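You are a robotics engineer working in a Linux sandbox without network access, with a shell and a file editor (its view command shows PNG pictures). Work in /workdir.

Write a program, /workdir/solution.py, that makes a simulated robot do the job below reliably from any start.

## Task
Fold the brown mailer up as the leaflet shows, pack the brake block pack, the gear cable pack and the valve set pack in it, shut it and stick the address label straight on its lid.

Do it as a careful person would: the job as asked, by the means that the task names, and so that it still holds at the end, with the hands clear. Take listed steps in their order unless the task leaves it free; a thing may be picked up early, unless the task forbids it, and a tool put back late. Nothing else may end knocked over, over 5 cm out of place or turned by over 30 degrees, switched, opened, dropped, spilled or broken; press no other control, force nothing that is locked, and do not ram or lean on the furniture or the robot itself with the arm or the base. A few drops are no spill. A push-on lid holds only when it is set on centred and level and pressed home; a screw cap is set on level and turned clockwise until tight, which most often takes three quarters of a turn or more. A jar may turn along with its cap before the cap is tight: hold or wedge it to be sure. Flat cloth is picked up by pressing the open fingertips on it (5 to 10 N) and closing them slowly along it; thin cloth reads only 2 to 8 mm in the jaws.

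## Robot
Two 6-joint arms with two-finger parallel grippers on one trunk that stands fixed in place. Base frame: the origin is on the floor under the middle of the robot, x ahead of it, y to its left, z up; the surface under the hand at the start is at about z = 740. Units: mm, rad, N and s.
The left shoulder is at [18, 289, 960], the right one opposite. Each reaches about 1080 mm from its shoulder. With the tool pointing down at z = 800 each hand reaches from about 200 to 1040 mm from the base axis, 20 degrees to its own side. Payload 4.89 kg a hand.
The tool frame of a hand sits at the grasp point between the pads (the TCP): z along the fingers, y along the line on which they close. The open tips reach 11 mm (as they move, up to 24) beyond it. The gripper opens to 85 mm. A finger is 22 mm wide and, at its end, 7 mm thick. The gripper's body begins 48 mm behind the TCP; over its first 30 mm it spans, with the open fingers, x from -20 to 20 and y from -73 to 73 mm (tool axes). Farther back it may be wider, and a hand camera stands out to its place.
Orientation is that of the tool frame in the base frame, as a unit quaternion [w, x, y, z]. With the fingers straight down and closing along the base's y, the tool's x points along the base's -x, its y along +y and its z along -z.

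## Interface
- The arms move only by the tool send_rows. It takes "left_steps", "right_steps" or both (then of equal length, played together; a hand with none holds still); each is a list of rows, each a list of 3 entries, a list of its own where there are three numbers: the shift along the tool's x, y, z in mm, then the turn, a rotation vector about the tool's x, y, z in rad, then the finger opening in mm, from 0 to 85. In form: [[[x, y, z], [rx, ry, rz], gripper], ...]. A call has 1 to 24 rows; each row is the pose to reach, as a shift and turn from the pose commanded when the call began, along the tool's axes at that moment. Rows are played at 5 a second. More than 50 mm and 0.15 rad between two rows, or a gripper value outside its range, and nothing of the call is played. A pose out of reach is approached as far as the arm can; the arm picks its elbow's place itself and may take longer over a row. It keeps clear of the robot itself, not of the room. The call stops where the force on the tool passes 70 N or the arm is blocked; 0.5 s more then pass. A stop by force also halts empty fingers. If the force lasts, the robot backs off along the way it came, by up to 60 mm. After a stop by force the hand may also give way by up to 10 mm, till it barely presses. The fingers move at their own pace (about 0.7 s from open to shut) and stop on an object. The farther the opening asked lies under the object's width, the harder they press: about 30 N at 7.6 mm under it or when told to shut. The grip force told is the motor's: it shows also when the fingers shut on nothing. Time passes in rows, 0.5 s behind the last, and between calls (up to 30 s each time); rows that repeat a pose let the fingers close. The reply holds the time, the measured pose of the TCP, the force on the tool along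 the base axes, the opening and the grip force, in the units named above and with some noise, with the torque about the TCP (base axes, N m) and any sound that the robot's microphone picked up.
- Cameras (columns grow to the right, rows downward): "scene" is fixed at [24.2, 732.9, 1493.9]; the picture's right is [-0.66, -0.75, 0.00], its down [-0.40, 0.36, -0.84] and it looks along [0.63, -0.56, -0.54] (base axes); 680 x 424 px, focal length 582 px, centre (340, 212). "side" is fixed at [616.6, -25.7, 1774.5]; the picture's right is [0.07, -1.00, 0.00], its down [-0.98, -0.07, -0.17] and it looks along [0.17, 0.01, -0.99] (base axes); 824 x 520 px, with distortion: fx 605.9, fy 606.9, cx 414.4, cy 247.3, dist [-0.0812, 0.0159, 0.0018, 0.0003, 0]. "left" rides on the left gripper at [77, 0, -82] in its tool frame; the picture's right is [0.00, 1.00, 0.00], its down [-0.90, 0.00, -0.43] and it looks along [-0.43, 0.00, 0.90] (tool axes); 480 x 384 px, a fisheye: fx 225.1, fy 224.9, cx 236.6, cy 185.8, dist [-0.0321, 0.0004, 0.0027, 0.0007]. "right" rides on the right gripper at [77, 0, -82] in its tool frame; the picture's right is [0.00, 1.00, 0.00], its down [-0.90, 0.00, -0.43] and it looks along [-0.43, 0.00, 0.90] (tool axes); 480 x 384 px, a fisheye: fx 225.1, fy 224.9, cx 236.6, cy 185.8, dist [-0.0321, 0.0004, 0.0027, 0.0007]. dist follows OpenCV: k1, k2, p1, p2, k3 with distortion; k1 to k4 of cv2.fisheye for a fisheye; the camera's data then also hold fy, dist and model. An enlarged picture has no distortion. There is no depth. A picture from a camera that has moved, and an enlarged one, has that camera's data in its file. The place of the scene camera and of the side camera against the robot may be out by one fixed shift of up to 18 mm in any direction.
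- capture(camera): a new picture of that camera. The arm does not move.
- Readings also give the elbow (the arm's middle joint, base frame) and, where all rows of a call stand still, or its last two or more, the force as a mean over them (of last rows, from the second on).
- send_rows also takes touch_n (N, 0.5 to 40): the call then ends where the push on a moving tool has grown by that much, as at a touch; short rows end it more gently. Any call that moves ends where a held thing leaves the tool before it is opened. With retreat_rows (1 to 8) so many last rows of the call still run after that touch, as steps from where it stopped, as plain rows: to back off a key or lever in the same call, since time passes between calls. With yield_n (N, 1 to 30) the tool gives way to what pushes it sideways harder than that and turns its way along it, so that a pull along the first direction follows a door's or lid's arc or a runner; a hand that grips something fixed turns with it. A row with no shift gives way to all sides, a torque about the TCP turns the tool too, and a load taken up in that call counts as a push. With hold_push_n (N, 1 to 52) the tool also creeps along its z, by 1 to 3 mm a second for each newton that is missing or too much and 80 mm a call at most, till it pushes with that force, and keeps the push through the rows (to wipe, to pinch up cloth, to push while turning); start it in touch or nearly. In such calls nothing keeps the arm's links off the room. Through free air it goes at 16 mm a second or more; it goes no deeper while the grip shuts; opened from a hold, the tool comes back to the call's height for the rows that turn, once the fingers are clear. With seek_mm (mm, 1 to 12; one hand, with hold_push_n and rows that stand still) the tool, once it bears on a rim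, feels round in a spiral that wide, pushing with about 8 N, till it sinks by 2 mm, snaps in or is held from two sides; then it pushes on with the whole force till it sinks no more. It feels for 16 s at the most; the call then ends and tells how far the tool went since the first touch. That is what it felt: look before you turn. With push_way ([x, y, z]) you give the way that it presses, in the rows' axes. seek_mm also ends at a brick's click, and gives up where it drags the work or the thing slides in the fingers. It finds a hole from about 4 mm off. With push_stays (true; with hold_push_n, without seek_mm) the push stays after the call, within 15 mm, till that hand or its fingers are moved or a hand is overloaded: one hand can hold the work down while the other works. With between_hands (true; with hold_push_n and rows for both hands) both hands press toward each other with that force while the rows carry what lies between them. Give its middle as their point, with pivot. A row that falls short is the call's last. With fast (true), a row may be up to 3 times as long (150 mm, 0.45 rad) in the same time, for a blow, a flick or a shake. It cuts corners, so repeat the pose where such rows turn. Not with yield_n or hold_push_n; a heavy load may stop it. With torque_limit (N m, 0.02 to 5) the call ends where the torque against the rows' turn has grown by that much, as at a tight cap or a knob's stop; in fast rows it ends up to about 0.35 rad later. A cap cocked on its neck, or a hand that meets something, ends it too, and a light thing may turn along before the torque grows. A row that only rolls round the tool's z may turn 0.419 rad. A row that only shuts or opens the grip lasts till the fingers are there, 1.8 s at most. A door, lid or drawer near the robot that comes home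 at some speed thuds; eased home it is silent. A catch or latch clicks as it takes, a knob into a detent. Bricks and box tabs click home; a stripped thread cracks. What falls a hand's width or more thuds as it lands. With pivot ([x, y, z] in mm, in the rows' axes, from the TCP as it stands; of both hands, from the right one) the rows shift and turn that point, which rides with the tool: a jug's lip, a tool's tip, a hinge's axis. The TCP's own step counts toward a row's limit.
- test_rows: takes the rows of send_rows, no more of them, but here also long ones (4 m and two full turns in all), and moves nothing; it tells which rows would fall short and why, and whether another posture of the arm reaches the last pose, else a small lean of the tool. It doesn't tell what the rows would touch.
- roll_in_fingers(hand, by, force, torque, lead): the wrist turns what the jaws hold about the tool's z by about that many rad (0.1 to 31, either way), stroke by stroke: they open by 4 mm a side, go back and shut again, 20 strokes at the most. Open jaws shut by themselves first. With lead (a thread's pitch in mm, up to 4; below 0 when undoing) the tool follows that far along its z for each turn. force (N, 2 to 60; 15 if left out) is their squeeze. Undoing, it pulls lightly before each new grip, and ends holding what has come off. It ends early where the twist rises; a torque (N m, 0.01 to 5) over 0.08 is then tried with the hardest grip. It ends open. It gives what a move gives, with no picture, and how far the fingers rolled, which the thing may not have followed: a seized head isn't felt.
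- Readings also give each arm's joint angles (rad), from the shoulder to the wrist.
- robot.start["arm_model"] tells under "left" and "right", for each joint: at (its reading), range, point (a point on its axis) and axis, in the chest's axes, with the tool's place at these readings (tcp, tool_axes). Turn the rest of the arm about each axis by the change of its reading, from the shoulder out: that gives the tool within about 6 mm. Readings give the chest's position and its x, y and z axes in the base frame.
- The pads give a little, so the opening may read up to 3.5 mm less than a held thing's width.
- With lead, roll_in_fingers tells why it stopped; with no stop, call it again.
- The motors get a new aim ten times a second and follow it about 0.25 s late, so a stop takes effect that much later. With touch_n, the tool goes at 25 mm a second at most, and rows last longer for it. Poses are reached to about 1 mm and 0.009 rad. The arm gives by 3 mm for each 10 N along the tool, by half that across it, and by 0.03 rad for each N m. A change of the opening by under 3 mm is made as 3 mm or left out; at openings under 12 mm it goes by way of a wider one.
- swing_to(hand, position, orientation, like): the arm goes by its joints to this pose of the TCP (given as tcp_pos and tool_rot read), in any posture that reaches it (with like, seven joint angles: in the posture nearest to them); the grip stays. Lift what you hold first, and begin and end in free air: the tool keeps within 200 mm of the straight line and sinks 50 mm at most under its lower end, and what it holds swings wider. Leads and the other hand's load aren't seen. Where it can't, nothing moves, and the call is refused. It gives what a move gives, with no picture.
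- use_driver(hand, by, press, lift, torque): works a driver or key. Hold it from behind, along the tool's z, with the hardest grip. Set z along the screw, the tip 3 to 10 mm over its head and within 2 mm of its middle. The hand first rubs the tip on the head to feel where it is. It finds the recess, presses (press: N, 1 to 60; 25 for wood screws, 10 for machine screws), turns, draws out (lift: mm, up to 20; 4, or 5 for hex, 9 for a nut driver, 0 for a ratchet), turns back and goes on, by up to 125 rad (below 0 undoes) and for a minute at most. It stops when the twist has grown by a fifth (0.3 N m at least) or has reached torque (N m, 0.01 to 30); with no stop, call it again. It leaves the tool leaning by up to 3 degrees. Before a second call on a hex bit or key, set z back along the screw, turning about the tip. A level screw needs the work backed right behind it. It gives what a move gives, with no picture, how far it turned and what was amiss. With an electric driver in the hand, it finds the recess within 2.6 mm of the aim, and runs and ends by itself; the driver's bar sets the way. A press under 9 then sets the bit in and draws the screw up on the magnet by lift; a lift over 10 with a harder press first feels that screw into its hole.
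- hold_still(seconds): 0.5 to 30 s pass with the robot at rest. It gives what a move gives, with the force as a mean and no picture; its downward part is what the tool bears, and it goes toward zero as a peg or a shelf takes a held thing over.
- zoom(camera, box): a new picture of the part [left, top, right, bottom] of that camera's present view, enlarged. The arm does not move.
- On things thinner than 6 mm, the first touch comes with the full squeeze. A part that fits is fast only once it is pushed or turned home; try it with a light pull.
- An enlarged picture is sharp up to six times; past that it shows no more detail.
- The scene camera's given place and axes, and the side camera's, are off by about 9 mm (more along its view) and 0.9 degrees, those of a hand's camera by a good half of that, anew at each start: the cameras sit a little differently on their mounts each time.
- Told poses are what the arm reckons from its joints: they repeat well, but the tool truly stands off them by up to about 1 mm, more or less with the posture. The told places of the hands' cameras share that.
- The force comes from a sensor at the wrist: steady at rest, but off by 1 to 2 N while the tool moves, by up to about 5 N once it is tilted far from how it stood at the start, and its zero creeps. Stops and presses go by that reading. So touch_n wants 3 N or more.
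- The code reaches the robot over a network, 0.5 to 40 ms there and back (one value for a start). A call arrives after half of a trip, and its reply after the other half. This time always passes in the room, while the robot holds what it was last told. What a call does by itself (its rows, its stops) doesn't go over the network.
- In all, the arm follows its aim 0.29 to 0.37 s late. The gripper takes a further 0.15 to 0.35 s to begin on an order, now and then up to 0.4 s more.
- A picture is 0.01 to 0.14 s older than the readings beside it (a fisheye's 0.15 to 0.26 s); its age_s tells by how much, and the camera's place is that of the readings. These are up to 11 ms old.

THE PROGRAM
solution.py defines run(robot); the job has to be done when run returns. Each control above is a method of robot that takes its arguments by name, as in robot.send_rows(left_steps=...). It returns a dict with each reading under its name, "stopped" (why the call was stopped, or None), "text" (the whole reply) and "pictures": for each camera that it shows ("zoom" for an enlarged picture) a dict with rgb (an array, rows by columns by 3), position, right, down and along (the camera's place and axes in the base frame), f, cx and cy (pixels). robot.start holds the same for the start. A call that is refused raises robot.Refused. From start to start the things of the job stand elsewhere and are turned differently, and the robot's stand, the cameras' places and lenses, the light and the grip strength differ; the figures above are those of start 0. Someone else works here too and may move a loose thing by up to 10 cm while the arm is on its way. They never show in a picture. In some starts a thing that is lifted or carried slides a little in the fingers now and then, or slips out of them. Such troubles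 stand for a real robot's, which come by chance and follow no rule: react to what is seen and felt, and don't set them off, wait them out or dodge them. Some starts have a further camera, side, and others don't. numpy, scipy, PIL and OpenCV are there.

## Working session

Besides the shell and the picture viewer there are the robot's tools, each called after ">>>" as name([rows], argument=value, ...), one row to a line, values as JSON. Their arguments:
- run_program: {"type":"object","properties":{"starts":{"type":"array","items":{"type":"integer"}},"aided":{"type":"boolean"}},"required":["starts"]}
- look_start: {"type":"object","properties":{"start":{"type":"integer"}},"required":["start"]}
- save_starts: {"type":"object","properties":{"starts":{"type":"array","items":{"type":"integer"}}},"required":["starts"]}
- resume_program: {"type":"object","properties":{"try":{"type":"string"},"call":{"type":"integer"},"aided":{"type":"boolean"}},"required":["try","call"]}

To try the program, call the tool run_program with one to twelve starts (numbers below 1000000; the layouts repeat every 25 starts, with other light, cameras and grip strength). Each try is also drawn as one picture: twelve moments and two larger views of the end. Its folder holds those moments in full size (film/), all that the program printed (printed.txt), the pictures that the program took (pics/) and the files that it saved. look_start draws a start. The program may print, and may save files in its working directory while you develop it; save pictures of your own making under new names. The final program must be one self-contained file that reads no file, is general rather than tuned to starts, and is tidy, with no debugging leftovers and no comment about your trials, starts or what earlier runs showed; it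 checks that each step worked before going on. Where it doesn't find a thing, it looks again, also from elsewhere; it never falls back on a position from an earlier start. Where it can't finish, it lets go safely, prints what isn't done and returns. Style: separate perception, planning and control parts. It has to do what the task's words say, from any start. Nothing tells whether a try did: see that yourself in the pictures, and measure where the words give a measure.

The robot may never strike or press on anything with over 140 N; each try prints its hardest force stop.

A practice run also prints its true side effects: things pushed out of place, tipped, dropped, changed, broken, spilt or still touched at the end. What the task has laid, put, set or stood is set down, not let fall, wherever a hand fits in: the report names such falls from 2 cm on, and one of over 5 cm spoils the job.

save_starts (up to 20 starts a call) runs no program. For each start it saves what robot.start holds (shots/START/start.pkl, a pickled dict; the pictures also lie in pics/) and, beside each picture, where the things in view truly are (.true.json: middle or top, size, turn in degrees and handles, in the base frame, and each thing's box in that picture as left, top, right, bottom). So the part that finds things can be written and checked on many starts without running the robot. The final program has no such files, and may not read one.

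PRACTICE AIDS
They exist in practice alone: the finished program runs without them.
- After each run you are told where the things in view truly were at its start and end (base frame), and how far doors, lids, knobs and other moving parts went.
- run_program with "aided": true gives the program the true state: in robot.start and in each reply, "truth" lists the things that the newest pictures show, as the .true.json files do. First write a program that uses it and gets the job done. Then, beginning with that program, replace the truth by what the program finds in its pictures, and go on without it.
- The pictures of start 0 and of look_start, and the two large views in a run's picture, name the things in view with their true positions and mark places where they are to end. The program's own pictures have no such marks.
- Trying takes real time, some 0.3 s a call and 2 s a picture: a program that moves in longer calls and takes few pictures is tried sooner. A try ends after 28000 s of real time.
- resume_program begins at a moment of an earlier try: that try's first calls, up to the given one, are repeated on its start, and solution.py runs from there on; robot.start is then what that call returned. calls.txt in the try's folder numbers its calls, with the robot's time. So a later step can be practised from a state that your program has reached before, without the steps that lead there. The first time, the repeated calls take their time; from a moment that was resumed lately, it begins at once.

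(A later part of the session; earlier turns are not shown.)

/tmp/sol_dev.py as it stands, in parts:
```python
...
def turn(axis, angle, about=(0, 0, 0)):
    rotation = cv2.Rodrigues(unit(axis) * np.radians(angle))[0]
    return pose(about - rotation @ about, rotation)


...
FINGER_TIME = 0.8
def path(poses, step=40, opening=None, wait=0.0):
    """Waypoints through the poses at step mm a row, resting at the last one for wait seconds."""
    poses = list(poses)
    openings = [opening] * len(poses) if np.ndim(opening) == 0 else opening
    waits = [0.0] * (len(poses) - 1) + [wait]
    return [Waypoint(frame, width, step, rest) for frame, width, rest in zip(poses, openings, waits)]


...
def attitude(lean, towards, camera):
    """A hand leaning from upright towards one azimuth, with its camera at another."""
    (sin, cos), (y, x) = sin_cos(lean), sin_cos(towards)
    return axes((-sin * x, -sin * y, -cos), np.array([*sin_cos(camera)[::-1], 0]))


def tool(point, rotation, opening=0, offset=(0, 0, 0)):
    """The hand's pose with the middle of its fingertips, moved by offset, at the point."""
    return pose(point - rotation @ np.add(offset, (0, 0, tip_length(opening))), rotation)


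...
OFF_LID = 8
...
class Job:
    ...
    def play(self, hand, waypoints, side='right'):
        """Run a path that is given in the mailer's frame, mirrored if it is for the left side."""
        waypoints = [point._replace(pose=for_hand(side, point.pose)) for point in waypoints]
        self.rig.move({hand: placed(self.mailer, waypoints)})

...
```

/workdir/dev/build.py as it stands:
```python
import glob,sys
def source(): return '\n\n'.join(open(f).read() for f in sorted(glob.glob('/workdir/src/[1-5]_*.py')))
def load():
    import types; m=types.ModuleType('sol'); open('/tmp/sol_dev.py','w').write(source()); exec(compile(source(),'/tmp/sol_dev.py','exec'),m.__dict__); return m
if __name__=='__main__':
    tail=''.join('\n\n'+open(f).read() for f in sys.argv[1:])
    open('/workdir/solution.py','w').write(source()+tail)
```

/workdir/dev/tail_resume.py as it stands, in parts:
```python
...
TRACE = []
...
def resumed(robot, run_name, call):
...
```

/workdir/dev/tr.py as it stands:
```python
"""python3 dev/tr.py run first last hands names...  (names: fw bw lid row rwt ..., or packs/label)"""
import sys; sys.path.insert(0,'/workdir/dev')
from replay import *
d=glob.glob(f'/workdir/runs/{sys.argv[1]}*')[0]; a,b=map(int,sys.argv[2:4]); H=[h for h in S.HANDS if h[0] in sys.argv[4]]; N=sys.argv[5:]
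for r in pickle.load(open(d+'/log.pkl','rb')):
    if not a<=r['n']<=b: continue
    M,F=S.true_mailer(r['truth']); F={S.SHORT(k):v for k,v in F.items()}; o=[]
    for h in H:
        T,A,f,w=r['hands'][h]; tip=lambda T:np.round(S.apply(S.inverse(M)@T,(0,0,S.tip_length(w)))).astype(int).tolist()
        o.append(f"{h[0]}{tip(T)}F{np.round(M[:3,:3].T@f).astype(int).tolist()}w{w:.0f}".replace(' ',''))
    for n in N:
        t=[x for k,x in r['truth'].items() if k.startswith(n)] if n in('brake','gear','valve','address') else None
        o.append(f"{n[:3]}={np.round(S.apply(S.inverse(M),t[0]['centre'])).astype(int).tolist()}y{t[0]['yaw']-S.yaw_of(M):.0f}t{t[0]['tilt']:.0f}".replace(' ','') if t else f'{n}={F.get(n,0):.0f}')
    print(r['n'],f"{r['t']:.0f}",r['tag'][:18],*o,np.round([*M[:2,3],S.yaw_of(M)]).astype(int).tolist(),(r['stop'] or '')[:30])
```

```bash
cd /workdir; export OMP_NUM_THREADS=1; python3 dev/tr.py 086_start66 192 212 r row rwt riw fw bw rfe rbe| cut -c1-170;python3 dev/tr.py 086_start70 231 240 r row rwt riw fw bw rfe rbe| cut -c1-170; cat dev/t11.py; python3 dev/t11.py 084 086
```

```text
193 438 hold/close r[233,-38,190]F[-1,-2,-1]w0 row=31 rwt=0 riw=-0 fw=90 bw=86 rfe=87 rbe=86 [624, 0, -89] 
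194 442 feel/hold r[233,-38,190]F[-1,-2,-1]w0 row=31 rwt=0 riw=-0 fw=90 bw=86 rfe=87 rbe=86 [624, 0, -89] stopped in row 10 (left hand):
195 444 bear_down/hold r[234,-39,190]F[-1,-2,-1]w0 row=31 rwt=0 riw=-0 fw=90 bw=86 rfe=87 rbe=86 [624, 0, -89] 
196 445 bear_down/hold r[234,-39,190]F[-1,-2,-1]w0 row=31 rwt=0 riw=-0 fw=90 bw=86 rfe=87 rbe=86 [624, 0, -89] 
199 452 close r[146,-1,85]F[1,-2,-1]w23 row=68 rwt=5 riw=4 fw=90 bw=86 rfe=88 rbe=86 [625, 0, -89] 
200 457 close r[89,0,62]F[1,-1,2]w44 row=90 rwt=75 riw=11 fw=90 bw=85 rfe=90 rbe=90 [625, 0, -89] 
201 463 close r[87,-1,36]F[-1,-1,3]w45 row=90 rwt=99 riw=37 fw=90 bw=86 rfe=90 rbe=90 [625, 0, -89] 
202 468 close r[103,-2,22]F[-8,1,-3]w46 row=89 rwt=74 riw=98 fw=90 bw=86 rfe=89 rbe=89 [626, -3, -89] 
203 472 close r[90,0,75]F[0,0,0]w44 row=90 rwt=69 riw=109 fw=90 bw=86 rfe=90 rbe=90 [626, -3, -90] 
204 477 close/close_side r[83,0,110]F[0,0,-1]w0 row=90 rwt=69 riw=109 fw=90 bw=86 rfe=90 rbe=90 [626, -3, -90] 
205 482 close/close_side r[83,0,110]F[0,-1,0]w0 row=90 rwt=69 riw=109 fw=90 bw=86 rfe=90 rbe=90 [626, -3, -90] 
206 485 go_home/close_side r[232,-35,190]F[0,-2,-2]w0 row=90 rwt=69 riw=109 fw=90 bw=86 rfe=90 rbe=90 [625, -1, -90] 
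210 489 hold/crease_side r[38,-7,75]F[0,-2,-1]w0 row=90 rwt=69 riw=109 fw=90 bw=86 rfe=90 rbe=90 [625, -1, -90] 
211 493 feel/hold r[33,-6,11]F[0,-2,0]w0 row=90 rwt=69 riw=109 fw=90 bw=86 rfe=90 rbe=90 [625, -5, -90] stopped in row 10 (right hand)
212 494 bear_down/hold r[34,-6,5]F[-2,-3,10]w0 row=90 rwt=70 riw=109 fw=90 bw=86 rfe=90 rbe=90 [625, -5, -90] 
231 489 close r[149,1,84]F[0,0,-1]w18 row=65 rwt=5 riw=4 fw=90 bw=87 rfe=89 rbe=84 [623, -15, -90] 
232 495 close r[90,0,64]F[0,1,2]w44 row=90 rwt=70 riw=11 fw=90 bw=87 rfe=90 rbe=90 [624, -15, -90] 
233 500 close r[86,-1,36]F[-3,1,2]w45 row=90 rwt=99 riw=35 fw=90 bw=87 rfe=90 rbe=90 [624, -15, -90] 
234 506 close r[102,-2,21]F[-10,1,-3]w46 row=89 rwt=77 riw=93 fw=90 bw=87 rfe=89 rbe=89 [624, -17, -90] 
235 510 close r[90,-2,76]F[-1,1,-1]w44 row=90 rwt=69 riw=109 fw=90 bw=87 rfe=90 rbe=90 [624, -18, -90] 
236 514 close/close_side r[83,-2,110]F[-1,0,-1]w0 row=90 rwt=69 riw=109 fw=90 bw=87 rfe=90 rbe=90 [624, -18, -90] 
237 519 close/close_side r[84,-2,110]F[-1,1,0]w0 row=90 rwt=69 riw=109 fw=90 bw=87 rfe=90 rbe=90 [624, -17, -90] 
238 522 go_home/close_side r[231,-36,190]F[-1,0,0]w0 row=90 rwt=70 riw=109 fw=90 bw=87 rfe=90 rbe=90 [623, -16, -90] 
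import sys; sys.path.insert(0,'/workdir/dev')
from replay import *
for d in sorted(glob.glob('/workdir/runs/*/record.pkl')):
    name=d.split('/')[3]
    if int(name[:3])<55: continue
    R=[r for r in pickle.load(open(d,'rb')) if r['method']=='mailer' and 'brown mailer' in r['truth']]
    St=[(r['n'],)+S.true_mailer(r['truth']) for r in R]
    for side in ('right','left'):
        o=side+' outer wall'
        for (n,M,F),(n2,M2,F2) in zip(St,St[1:]):
            if 20<F.get(o,0)<60 and n2-n>8 and F2.get(side+' wall top',0)>10:
                g=lambda F:' '.join(f"{S.SHORT(k)}={F.get(k,0):.0f}" for k in ('front wall','back wall',side+' front ear',side+' back ear',o,side+' wall top',side+' inner wall'))
                print(name,n,side[0],g(F),'->',g(F2),np.round(M[:2,3]))
055_start0 174 r fw=86 bw=86 rfe=82 rbe=80 row=29 rwt=0 riw=-0 -> fw=88 bw=88 rfe=90 rbe=89 row=90 rwt=83 riw=96 [623.   5.]
055_start0 204 l fw=88 bw=88 lfe=82 lbe=80 low=30 lwt=-0 liw=0 -> fw=89 bw=89 lfe=90 lbe=89 low=90 lwt=85 liw=94 [624.  -4.]
055_start2 212 r fw=86 bw=87 rfe=81 rbe=81 row=31 rwt=0 riw=0 -> fw=88 bw=88 rfe=90 rbe=90 row=90 rwt=82 riw=97 [625. -31.]
055_start2 241 l fw=88 bw=88 lfe=81 lbe=78 low=28 lwt=-0 liw=0 -> fw=89 bw=89 lfe=90 lbe=90 low=90 lwt=85 liw=95 [626. -39.]
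057_start0 313 r fw=84 bw=85 rfe=80 rbe=79 row=30 rwt=-0 riw=0 -> fw=88 bw=88 rfe=90 rbe=90 row=90 rwt=82 riw=98 [624.   0.]
057_start0 343 l fw=88 bw=88 lfe=80 lbe=80 low=29 lwt=-0 liw=0 -> fw=89 bw=89 lfe=90 lbe=89 low=90 lwt=89 liw=90 [625.  -8.]
057_start12 333 r fw=82 bw=86 rfe=79 rbe=80 row=30 rwt=0 riw=0 -> fw=82 bw=84 rfe=80 rbe=81 row=51 rwt=32 riw=67 [723. -45.]
057_start12 349 r fw=82 bw=84 rfe=80 rbe=81 row=51 rwt=32 riw=67 -> fw=82 bw=83 rfe=80 rbe=81 row=51 rwt=31 riw=71 [724. -46.]
057_start12 364 r fw=82 bw=83 rfe=80 rbe=81 row=51 rwt=31 riw=71 -> fw=81 bw=83 rfe=80 rbe=81 row=51 rwt=26 riw=73 [724. -47.]
057_start12 380 r fw=81 bw=83 rfe=80 rbe=81 row=51 rwt=26 riw=73 -> fw=83 bw=83 rfe=81 rbe=81 row=51 rwt=27 riw=75 [725. -48.]
057_start4 321 r fw=83 bw=86 rfe=80 rbe=80 row=30 rwt=0 riw=0 -> fw=83 bw=83 rfe=81 rbe=81 row=51 rwt=34 riw=66 [675.  14.]
057_start4 337 r fw=83 bw=83 rfe=81 rbe=81 row=51 rwt=34 riw=66 -> fw=82 bw=82 rfe=80 rbe=81 row=52 rwt=32 riw=70 [676.  14.]
057_start4 352 r fw=82 bw=82 rfe=80 rbe=81 row=52 rwt=32 riw=70 -> fw=81 bw=82 rfe=80 rbe=80 row=52 rwt=32 riw=71 [676.  14.]
057_start4 367 r fw=81 bw=82 rfe=80 rbe=80 row=52 rwt=32 riw=71 -> fw=81 bw=82 rfe=80 rbe=80 row=52 rwt=32 riw=72 [677.  15.]
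064_start1 193 r fw=91 bw=92 rfe=86 rbe=87 row=29 rwt=0 riw=0 -> fw=90 bw=91 rfe=87 rbe=88 row=50 rwt=40 riw=64 [625. -59.]
064_start1 209 r fw=90 bw=91 rfe=87 rbe=87 row=50 rwt=40 riw=64 -> fw=91 bw=91 rfe=88 rbe=87 row=51 rwt=40 riw=68 [624. -59.]
064_start1 226 r fw=91 bw=91 rfe=88 rbe=87 row=51 rwt=40 riw=68 -> fw=91 bw=91 rfe=88 rbe=88 row=51 rwt=40 riw=69 [625. -60.]
064_start1 243 r fw=91 bw=91 rfe=88 rbe=87 row=51 rwt=40 riw=69 -> fw=91 bw=91 rfe=88 rbe=87 row=51 rwt=39 riw=70 [625. -61.]
064_start4 228 r fw=92 bw=90 rfe=88 rbe=86 row=30 rwt=0 riw=0 -> fw=91 bw=89 rfe=90 rbe=90 row=90 rwt=81 riw=98 [672.  20.]
064_start4 258 l fw=91 bw=89 lfe=87 lbe=84 low=29 lwt=-0 liw=0 -> fw=91 bw=89 lfe=90 lbe=90 low=90 lwt=85 liw=95 [672.  10.]
070_start1 176 r fw=90 bw=88 rfe=85 rbe=85 row=30 rwt=0 riw=-0 -> fw=89 bw=88 rfe=90 rbe=90 row=90 rwt=85 riw=94 [621. -51.]
070_start1 207 l fw=89 bw=88 lfe=88 lbe=84 low=30 lwt=-1 liw=0 -> fw=89 bw=89 lfe=90 lbe=90 low=90 lwt=85 liw=94 [623. -61.]
070_start5 213 r fw=92 bw=85 rfe=87 rbe=84 row=30 rwt=0 riw=-0 -> fw=91 bw=86 rfe=87 rbe=84 row=39 rwt=51 riw=18 [625. -61.]
070_start5 230 r fw=91 bw=85 rfe=87 rbe=84 row=39 rwt=51 riw=18 -> fw=76 bw=83 rfe=88 rbe=86 row=24 rwt=79 riw=3 [625. -61.]
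070_start5 247 r fw=76 bw=83 rfe=88 rbe=86 row=24 rwt=79 riw=3 -> fw=77 bw=76 rfe=88 rbe=86 row=23 rwt=85 riw=3 [626. -60.]
070_start5 258 r fw=77 bw=76 rfe=88 rbe=86 row=23 rwt=85 riw=3 -> fw=90 bw=76 rfe=88 rbe=86 row=23 rwt=85 riw=3 [627. -60.]
070_start5 273 r fw=90 bw=76 rfe=88 rbe=86 row=23 rwt=85 riw=3 -> fw=79 bw=74 rfe=88 rbe=86 row=23 rwt=88 riw=3 [624. -60.]
070_start9 211 r fw=92 bw=89 rfe=87 rbe=85 row=30 rwt=0 riw=-0 -> fw=91 bw=88 rfe=87 rbe=85 row=39 rwt=52 riw=16 [621. -71.]
070_start9 228 r fw=91 bw=88 rfe=87 rbe=85 row=39 rwt=52 riw=16 -> fw=76 bw=76 rfe=88 rbe=87 row=24 rwt=82 riw=3 [621. -71.]
070_start9 245 r fw=76 bw=76 rfe=88 rbe=87 row=24 rwt=82 riw=3 -> fw=76 bw=75 rfe=88 rbe=87 row=23 rwt=86 riw=3 [622. -70.]
070_start9 262 r fw=76 bw=75 rfe=88 rbe=87 row=23 rwt=86 riw=3 -> fw=76 bw=74 rfe=88 rbe=87 row=23 rwt=88 riw=3 [622. -69.]
077_start5 239 r fw=92 bw=81 rfe=89 rbe=82 row=30 rwt=0 riw=-0 -> fw=91 bw=82 rfe=89 rbe=82 row=51 rwt=39 riw=62 [623. -61.]
077_start5 256 r fw=91 bw=82 rfe=89 rbe=82 row=51 rwt=39 riw=62 -> fw=91 bw=82 rfe=89 rbe=82 row=51 rwt=37 riw=67 [623. -62.]
077_start5 273 r fw=91 bw=81 rfe=89 rbe=82 row=51 rwt=37 riw=67 -> fw=91 bw=82 rfe=89 rbe=82 row=52 rwt=36 riw=69 [623. -62.]
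077_start5 290 r fw=91 bw=82 rfe=89 rbe=82 row=52 rwt=36 riw=69 -> fw=91 bw=82 rfe=89 rbe=82 row=52 rwt=36 riw=70 [624. -62.]
077_start7 160 r fw=92 bw=85 rfe=87 rbe=84 row=29 rwt=0 riw=-0 -> fw=91 bw=88 rfe=90 rbe=90 row=90 rwt=84 riw=96 [676.   7.]
077_start7 200 l fw=91 bw=88 lfe=89 lbe=83 low=30 lwt=-0 liw=0 -> fw=91 bw=89 lfe=90 lbe=90 low=90 lwt=89 liw=90 [673. -10.]
077_start9 211 r fw=92 bw=86 rfe=88 rbe=84 row=30 rwt=0 riw=0 -> fw=91 bw=86 rfe=88 rbe=84 row=41 rwt=46 riw=29 [625. -69.]
077_start9 222 r fw=91 bw=86 rfe=88 rbe=84 row=41 rwt=46 riw=29 -> fw=90 bw=84 rfe=88 rbe=84 row=41 rwt=46 riw=29 [625. -70.]
077_start9 237 r fw=90 bw=84 rfe=88 rbe=84 row=41 rwt=46 riw=29 -> fw=82 bw=82 rfe=88 rbe=84 row=25 rwt=58 riw=29 [623. -74.]
077_start9 256 r fw=82 bw=82 rfe=88 rbe=84 row=25 rwt=58 riw=29 -> fw=82 bw=82 rfe=88 rbe=84 row=23 rwt=63 riw=29 [623. -74.]
077_start9 273 r fw=82 bw=82 rfe=88 rbe=84 row=23 rwt=63 riw=29 -> fw=82 bw=82 rfe=88 rbe=84 row=23 rwt=66 riw=29 [624. -73.]
081_start12 247 r fw=90 bw=87 rfe=88 rbe=84 row=29 rwt=0 riw=-0 -> fw=90 bw=88 rfe=90 rbe=90 row=90 rwt=85 riw=94 [723. -44.]
081_start12 278 l fw=90 bw=88 lfe=88 lbe=85 low=30 lwt=-0 liw=0 -> fw=90 bw=89 lfe=90 lbe=89 low=90 lwt=86 liw=93 [724. -55.]
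081_start5 219 r fw=90 bw=87 rfe=89 rbe=84 row=30 rwt=0 riw=-0 -> fw=90 bw=88 rfe=90 rbe=89 row=90 rwt=89 riw=90 [624. -61.]
081_start5 248 l fw=90 bw=88 lfe=88 lbe=83 low=29 lwt=-0 liw=0 -> fw=90 bw=89 lfe=90 lbe=90 low=90 lwt=85 liw=94 [624. -71.]
081_start9 220 r fw=90 bw=86 rfe=88 rbe=84 row=30 rwt=0 riw=-0 -> fw=90 bw=88 rfe=90 rbe=90 row=90 rwt=90 riw=89 [624. -75.]
081_start9 250 l fw=90 bw=88 lfe=88 lbe=83 low=30 lwt=-0 liw=0 -> fw=90 bw=89 lfe=90 lbe=89 low=90 lwt=81 liw=98 [623. -84.]
082_start25 184 r fw=90 bw=87 rfe=86 rbe=86 row=30 rwt=0 riw=-0 -> fw=90 bw=88 rfe=90 rbe=90 row=90 rwt=81 riw=98 [624.   1.]
082_start25 215 l fw=90 bw=88 lfe=87 lbe=83 low=29 lwt=-0 liw=0 -> fw=90 bw=89 lfe=90 lbe=90 low=90 lwt=83 liw=96 [625.  -9.]
082_start28 184 r fw=90 bw=87 rfe=88 rbe=83 row=29 rwt=0 riw=-0 -> fw=90 bw=88 rfe=90 rbe=90 row=90 rwt=89 riw=91 [624. -44.]
082_start28 215 l fw=90 bw=88 lfe=88 lbe=84 low=30 lwt=-0 liw=0 -> fw=90 bw=89 lfe=90 lbe=89 low=90 lwt=84 liw=95 [625. -55.]
082_start31 169 r fw=90 bw=87 rfe=88 rbe=85 row=30 rwt=0 riw=0 -> fw=90 bw=88 rfe=90 rbe=90 row=90 rwt=81 riw=98 [624.  30.]
082_start31 200 l fw=90 bw=88 lfe=89 lbe=83 low=29 lwt=-0 liw=0 -> fw=90 bw=89 lfe=90 lbe=89 low=90 lwt=82 liw=97 [625.  18.]
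082_start33 167 r fw=84 bw=87 rfe=88 rbe=86 row=31 rwt=0 riw=0 -> fw=88 bw=88 rfe=90 rbe=90 row=90 rwt=81 riw=98 [627.   6.]
082_start33 197 l fw=88 bw=88 lfe=88 lbe=83 low=29 lwt=-0 liw=0 -> fw=89 bw=89 lfe=90 lbe=90 low=90 lwt=89 liw=90 [628.  -2.]
082_start35 167 r fw=84 bw=87 rfe=88 rbe=85 row=31 rwt=0 riw=-0 -> fw=88 bw=88 rfe=90 rbe=90 row=90 rwt=81 riw=98 [627.   4.]
082_start35 206 l fw=90 bw=88 lfe=88 lbe=83 low=28 lwt=-0 liw=0 -> fw=90 bw=89 lfe=90 lbe=90 low=90 lwt=83 liw=96 [624.  -8.]
084_start52 190 r fw=90 bw=86 rfe=89 rbe=84 row=29 rwt=0 riw=-0 -> fw=90 bw=88 rfe=90 rbe=90 row=90 rwt=92 riw=87 [623. -29.]
084_start52 221 l fw=90 bw=88 lfe=89 lbe=84 low=30 lwt=-0 liw=0 -> fw=90 bw=89 lfe=90 lbe=89 low=90 lwt=91 liw=88 [624. -38.]
084_start54 228 r fw=90 bw=87 rfe=87 rbe=84 row=29 rwt=0 riw=0 -> fw=90 bw=88 rfe=90 rbe=90 row=90 rwt=88 riw=92 [675.  16.]
084_start54 259 l fw=90 bw=88 lfe=88 lbe=84 low=29 lwt=-0 liw=0 -> fw=90 bw=89 lfe=90 lbe=89 low=90 lwt=82 liw=97 [675.   6.]
084_start63 222 r fw=90 bw=86 rfe=88 rbe=84 row=30 rwt=0 riw=-0 -> fw=90 bw=88 rfe=90 rbe=90 row=90 rwt=81 riw=98 [625.  60.]
084_start63 252 l fw=90 bw=88 lfe=88 lbe=84 low=30 lwt=-1 liw=0 -> fw=90 bw=89 lfe=90 lbe=90 low=90 lwt=81 liw=98 [625.  52.]
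084_start64 170 r fw=90 bw=87 rfe=88 rbe=84 row=29 rwt=0 riw=-0 -> fw=90 bw=88 rfe=90 rbe=90 row=90 rwt=81 riw=98 [624. -44.]
084_start64 200 l fw=90 bw=88 lfe=88 lbe=83 low=29 lwt=-0 liw=0 -> fw=90 bw=89 lfe=90 lbe=89 low=90 lwt=85 liw=94 [625. -55.]
084_start65 202 r fw=90 bw=86 rfe=88 rbe=85 row=31 rwt=0 riw=-0 -> fw=90 bw=88 rfe=90 rbe=90 row=90 rwt=81 riw=98 [ 624. -106.]
084_start65 231 l fw=90 bw=88 lfe=88 lbe=84 low=29 lwt=-0 liw=0 -> fw=90 bw=89 lfe=90 lbe=90 low=90 lwt=81 liw=98 [ 625. -117.]
084_start67 183 r fw=90 bw=86 rfe=88 rbe=83 row=29 rwt=0 riw=0 -> fw=90 bw=88 rfe=90 rbe=90 row=90 rwt=80 riw=99 [624.   1.]
084_start67 214 l fw=90 bw=88 lfe=89 lbe=83 low=29 lwt=-0 liw=0 -> fw=90 bw=89 lfe=90 lbe=89 low=90 lwt=84 liw=95 [625. -10.]
086_start66 198 r fw=90 bw=86 rfe=87 rbe=86 row=31 rwt=0 riw=-0 -> fw=90 bw=86 rfe=90 rbe=90 row=90 rwt=69 riw=109 [625.   0.]
086_start66 230 l fw=90 bw=86 lfe=88 lbe=84 low=29 lwt=-0 liw=0 -> fw=90 bw=86 lfe=90 lbe=89 low=90 lwt=94 liw=85 [625. -12.]
086_start69 176 r fw=90 bw=85 rfe=87 rbe=84 row=30 rwt=0 riw=0 -> fw=90 bw=88 rfe=90 rbe=90 row=90 rwt=94 riw=85 [624.   1.]
086_start69 206 l fw=90 bw=88 lfe=88 lbe=84 low=29 lwt=-0 liw=1 -> fw=90 bw=89 lfe=90 lbe=90 low=90 lwt=94 liw=85 [624.  -8.]
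086_start70 230 r fw=90 bw=88 rfe=89 rbe=84 row=29 rwt=0 riw=0 -> fw=90 bw=87 rfe=90 rbe=90 row=90 rwt=70 riw=109 [623. -15.]
086_start70 261 l fw=90 bw=87 lfe=89 lbe=83 low=29 lwt=-1 liw=1 -> fw=90 bw=87 lfe=90 lbe=90 low=90 lwt=94 liw=85 [624. -26.]
086_start71 213 r fw=90 bw=86 rfe=88 rbe=84 row=31 rwt=0 riw=0 -> fw=90 bw=88 rfe=90 rbe=90 row=90 rwt=82 riw=98 [725. -31.]
086_start71 244 l fw=90 bw=88 lfe=88 lbe=82 low=30 lwt=-0 liw=0 -> fw=90 bw=89 lfe=90 lbe=89 low=90 lwt=93 liw=86 [726. -39.]
086_start72 190 r fw=90 bw=87 rfe=88 rbe=84 row=30 rwt=0 riw=0 -> fw=90 bw=88 rfe=90 rbe=90 row=90 rwt=83 riw=96 [623.   0.]
086_start72 219 l fw=90 bw=88 lfe=87 lbe=84 low=29 lwt=-0 liw=0 -> fw=90 bw=89 lfe=90 lbe=89 low=90 lwt=94 liw=85 [623.  -8.]
086_start73 210 r fw=83 bw=87 rfe=88 rbe=85 row=29 rwt=1 riw=-0 -> fw=88 bw=88 rfe=90 rbe=90 row=90 rwt=83 riw=96 [626. -40.]
086_start73 241 l fw=88 bw=88 lfe=88 lbe=84 low=30 lwt=-0 liw=0 -> fw=89 bw=89 lfe=90 lbe=90 low=90 lwt=92 liw=87 [627. -49.]
086_start74 226 r fw=90 bw=87 rfe=88 rbe=84 row=29 rwt=0 riw=0 -> fw=90 bw=88 rfe=90 rbe=90 row=90 rwt=82 riw=97 [673.  61.]
086_start74 257 l fw=90 bw=88 lfe=88 lbe=84 low=29 lwt=-0 liw=0 -> fw=90 bw=89 lfe=90 lbe=89 low=90 lwt=94 liw=85 [672.  49.]
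```

```bash
cd /workdir; cat > /tmp/t.py <<'E'
def run(robot):
    job = resumed(robot, '086_start66', 203); TRACE[:] = ['right wall top', 'right inner wall', 'right outer wall', 'back wall', 'lid']
    R = turn((1, 0, 0), OFF_LID)[:3, :3] @ attitude(0, 0, -125)
    def on_top(x, z): return tool((x, -8, z), R)
    job.play('right', path([on_top(83, 90)], opening=0, wait=FINGER_TIME) + path([on_top(83, 70)], 10))
    for x, d in ((83, 4), (83, 7), (83, 10), (83, 14)):
        job.play('right', path([on_top(x, 62 - d)], 3, wait=0.8))
    job.play('right', path([on_top(86, 100)])); print(job.rig.heard)
E
python3 dev/build.py dev/tail_shadow.py dev/tail_resume.py /tmp/t.py
```

```text
(no output)
```

>>> resume_program(try="086_start66", call=203, aided=true)

```text
start 66: the program ran to its end; ended at 485 s after 7 calls; force stops 0; side effects: order box is still touched; picture: runs/087_start66/film.png
truly, at the start (base frame, mm): brown mailer middle [739.0, -6.0, 741.0], turned -90.0 degrees; brake block pack middle [760.0, -255.0, 749.0], turned 16.0 degrees; brown mailer inside top [743.0, -6.0, 743.0], turned -90.0 degrees; gear cable pack middle [895.0, -358.0, 748.0], turned 79.0 degrees; valve set pack middle [885.0, -227.0, 748.0], turned -135.0 degrees; address label middle [871.0, 358.0, 800.0], turned -109.0 degrees; brown mailer right inner wall middle [738.0, -194.0, 741.0], turned to 0.0 degrees (shut 90.0, open 0.0); brown mailer right wall top middle [738.0, -162.0, 741.0], turned to 0.0 degrees (shut 90.0, open 0.0); brown mailer left front ear middle [658.0, 108.0, 741.0], turned to -0.0 degrees (shut 90.0, open 0.0); brown mailer right outer wall middle [738.0, -129.0, 741.0], turned to -0.0 degrees (shut 90.0, open 0.0);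 brown mailer right front ear middle [656.0, -119.0, 741.0], turned to -0.0 degrees (shut 90.0, open 0.0); brown mailer left inner wall middle [741.0, 182.0, 741.0], turned to 0.0 degrees (shut 90.0, open 0.0); brown mailer left wall top middle [740.0, 150.0, 741.0], turned to 0.0 degrees (shut 90.0, open 0.0); brown mailer left outer wall middle [740.0, 117.0, 741.0], turned to -0.0 degrees (shut 90.0, open 0.0); brown mailer right back ear middle [820.0, -120.0, 741.0], turned to 0.0 degrees (shut 90.0, open 0.0); brown mailer front wall middle [656.0, -5.0, 741.0], turned to 0.0 degrees (shut 90.0, open 0.0)
truly, at the end (base frame, mm): brown mailer middle [626.0, -3.0, 741.0], turned -90.0 degrees; brake block pack middle [760.0, -255.0, 749.0], turned 16.0 degrees; brown mailer inside top [630.0, -3.0, 743.0], turned -90.0 degrees; gear cable pack middle [895.0, -358.0, 748.0], turned 79.0 degrees; valve set pack middle [885.0, -227.0, 748.0], turned -135.0 degrees; address label middle [871.0, 358.0, 800.0], turned -109.0 degrees; brown mailer left front ear middle [595.0, 88.0, 770.0], turned to 88.5 degrees (shut 90.0, open 0.0); brown mailer front wall middle [572.0, -3.0, 771.0], turned to 89.6 degrees (shut 90.0, open 0.0); brown mailer right wall top middle [627.0, -93.0, 802.0], turned to 69.4 degrees (shut 90.0, open 0.0); brown mailer left back ear middle [658.0, 90.0, 771.0], turned to 84.1 degrees (shut 90.0, open 0.0); brown mailer right lid wing middle [688.0, -106.0, 853.0], turned to 0.1 degrees (shut 90.0, open 0.0); brown mailer back wall middle [682.0, -2.0, 771.0], turned to 86.1 degrees (shut 90.0, open 0.0); brown mailer left outer wall middle [625.0, 120.0, 742.0], turned to 0.3 degrees (shut 90.0, open 0.0); brown mailer right inner wall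 middle [627.0, -89.0, 774.0], turned to 109.3 degrees (shut 90.0, open 0.0); brown mailer right outer wall middle [627.0, -96.0, 771.0], turned to 89.8 degrees (shut 90.0, open 0.0); brown mailer right front ear middle [596.0, -93.0, 770.0], turned to 89.5 degrees (shut 90.0, open 0.0)
truly, parts that move: brown mailer right inner wall turns from 90 (shut) to 0 (open) degrees: 0 at the start, 0 to 109.4 on the way, 109.3 at the end; brown mailer right wall top turns from 90 (shut) to 0 (open) degrees: 0 at the start, 0 to 99 on the way, 69.4 at the end; brown mailer left front ear turns from 90 (shut) to 0 (open) degrees: -0 at the start, -76.2 to 156 on the way, 88.5 at the end; brown mailer right outer wall turns from 90 (shut) to 0 (open) degrees: -0 at the start, -0 to 90.4 on the way, 89.8 at the end; brown mailer right front ear turns from 90 (shut) to 0 (open) degrees: -0 at the start, -76.2 to 154 on the way, 89.5 at the end; brown mailer left inner wall turns from 90 (shut) to 0 (open) degrees: 0 at the start, 0 to 0.8 on the way, 0.3 at the end; brown mailer left wall top turns from 90 (shut) to 0 (open) degrees: 0 at the start, -0.7 to 0 on the way, -0.4 at the end; brown mailer left outer wall turns from 90 (shut) to 0 (open) degrees: -0 at the start, -0 to 1 on the way, 0.3 at the end
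   205 r[84,-8,70]F[0,-1,1]w0 [626.0, -3.0] -90.0 rwt=69 riw=109 row=90 bw=86 lid=0
   206 r[84,-7,63]F[1,-2,11]w0 [626.0, -3.0] -90.0 rwt=69 riw=109 row=90 bw=86 lid=0
   207 r[83,-7,63]F[2,-3,16]w0 [626.0, -3.0] -90.0 rwt=69 riw=109 row=90 bw=86 lid=0
   208 r[83,-7,63]F[2,-4,22]w0 [626.0, -3.0] -90.0 rwt=69 riw=109 row=90 bw=86 lid=0
   209 r[83,-7,63]F[3,-7,31]w0 [626.0, -3.0] -90.0 rwt=69 riw=109 row=90 bw=86 lid=0
   210 r[86,-8,100]F[1,-1,-1]w0 [626.0, -3.0] -90.0 rwt=69 riw=109 row=90 bw=86 lid=0
```

```bash
cd /workdir; wc -l src/*.py
```

```text
  289 src/1_geometry.py
  383 src/2_perception.py
  671 src/3_planning.py
  160 src/4_control.py
  553 src/5_job.py
 2056 total
```

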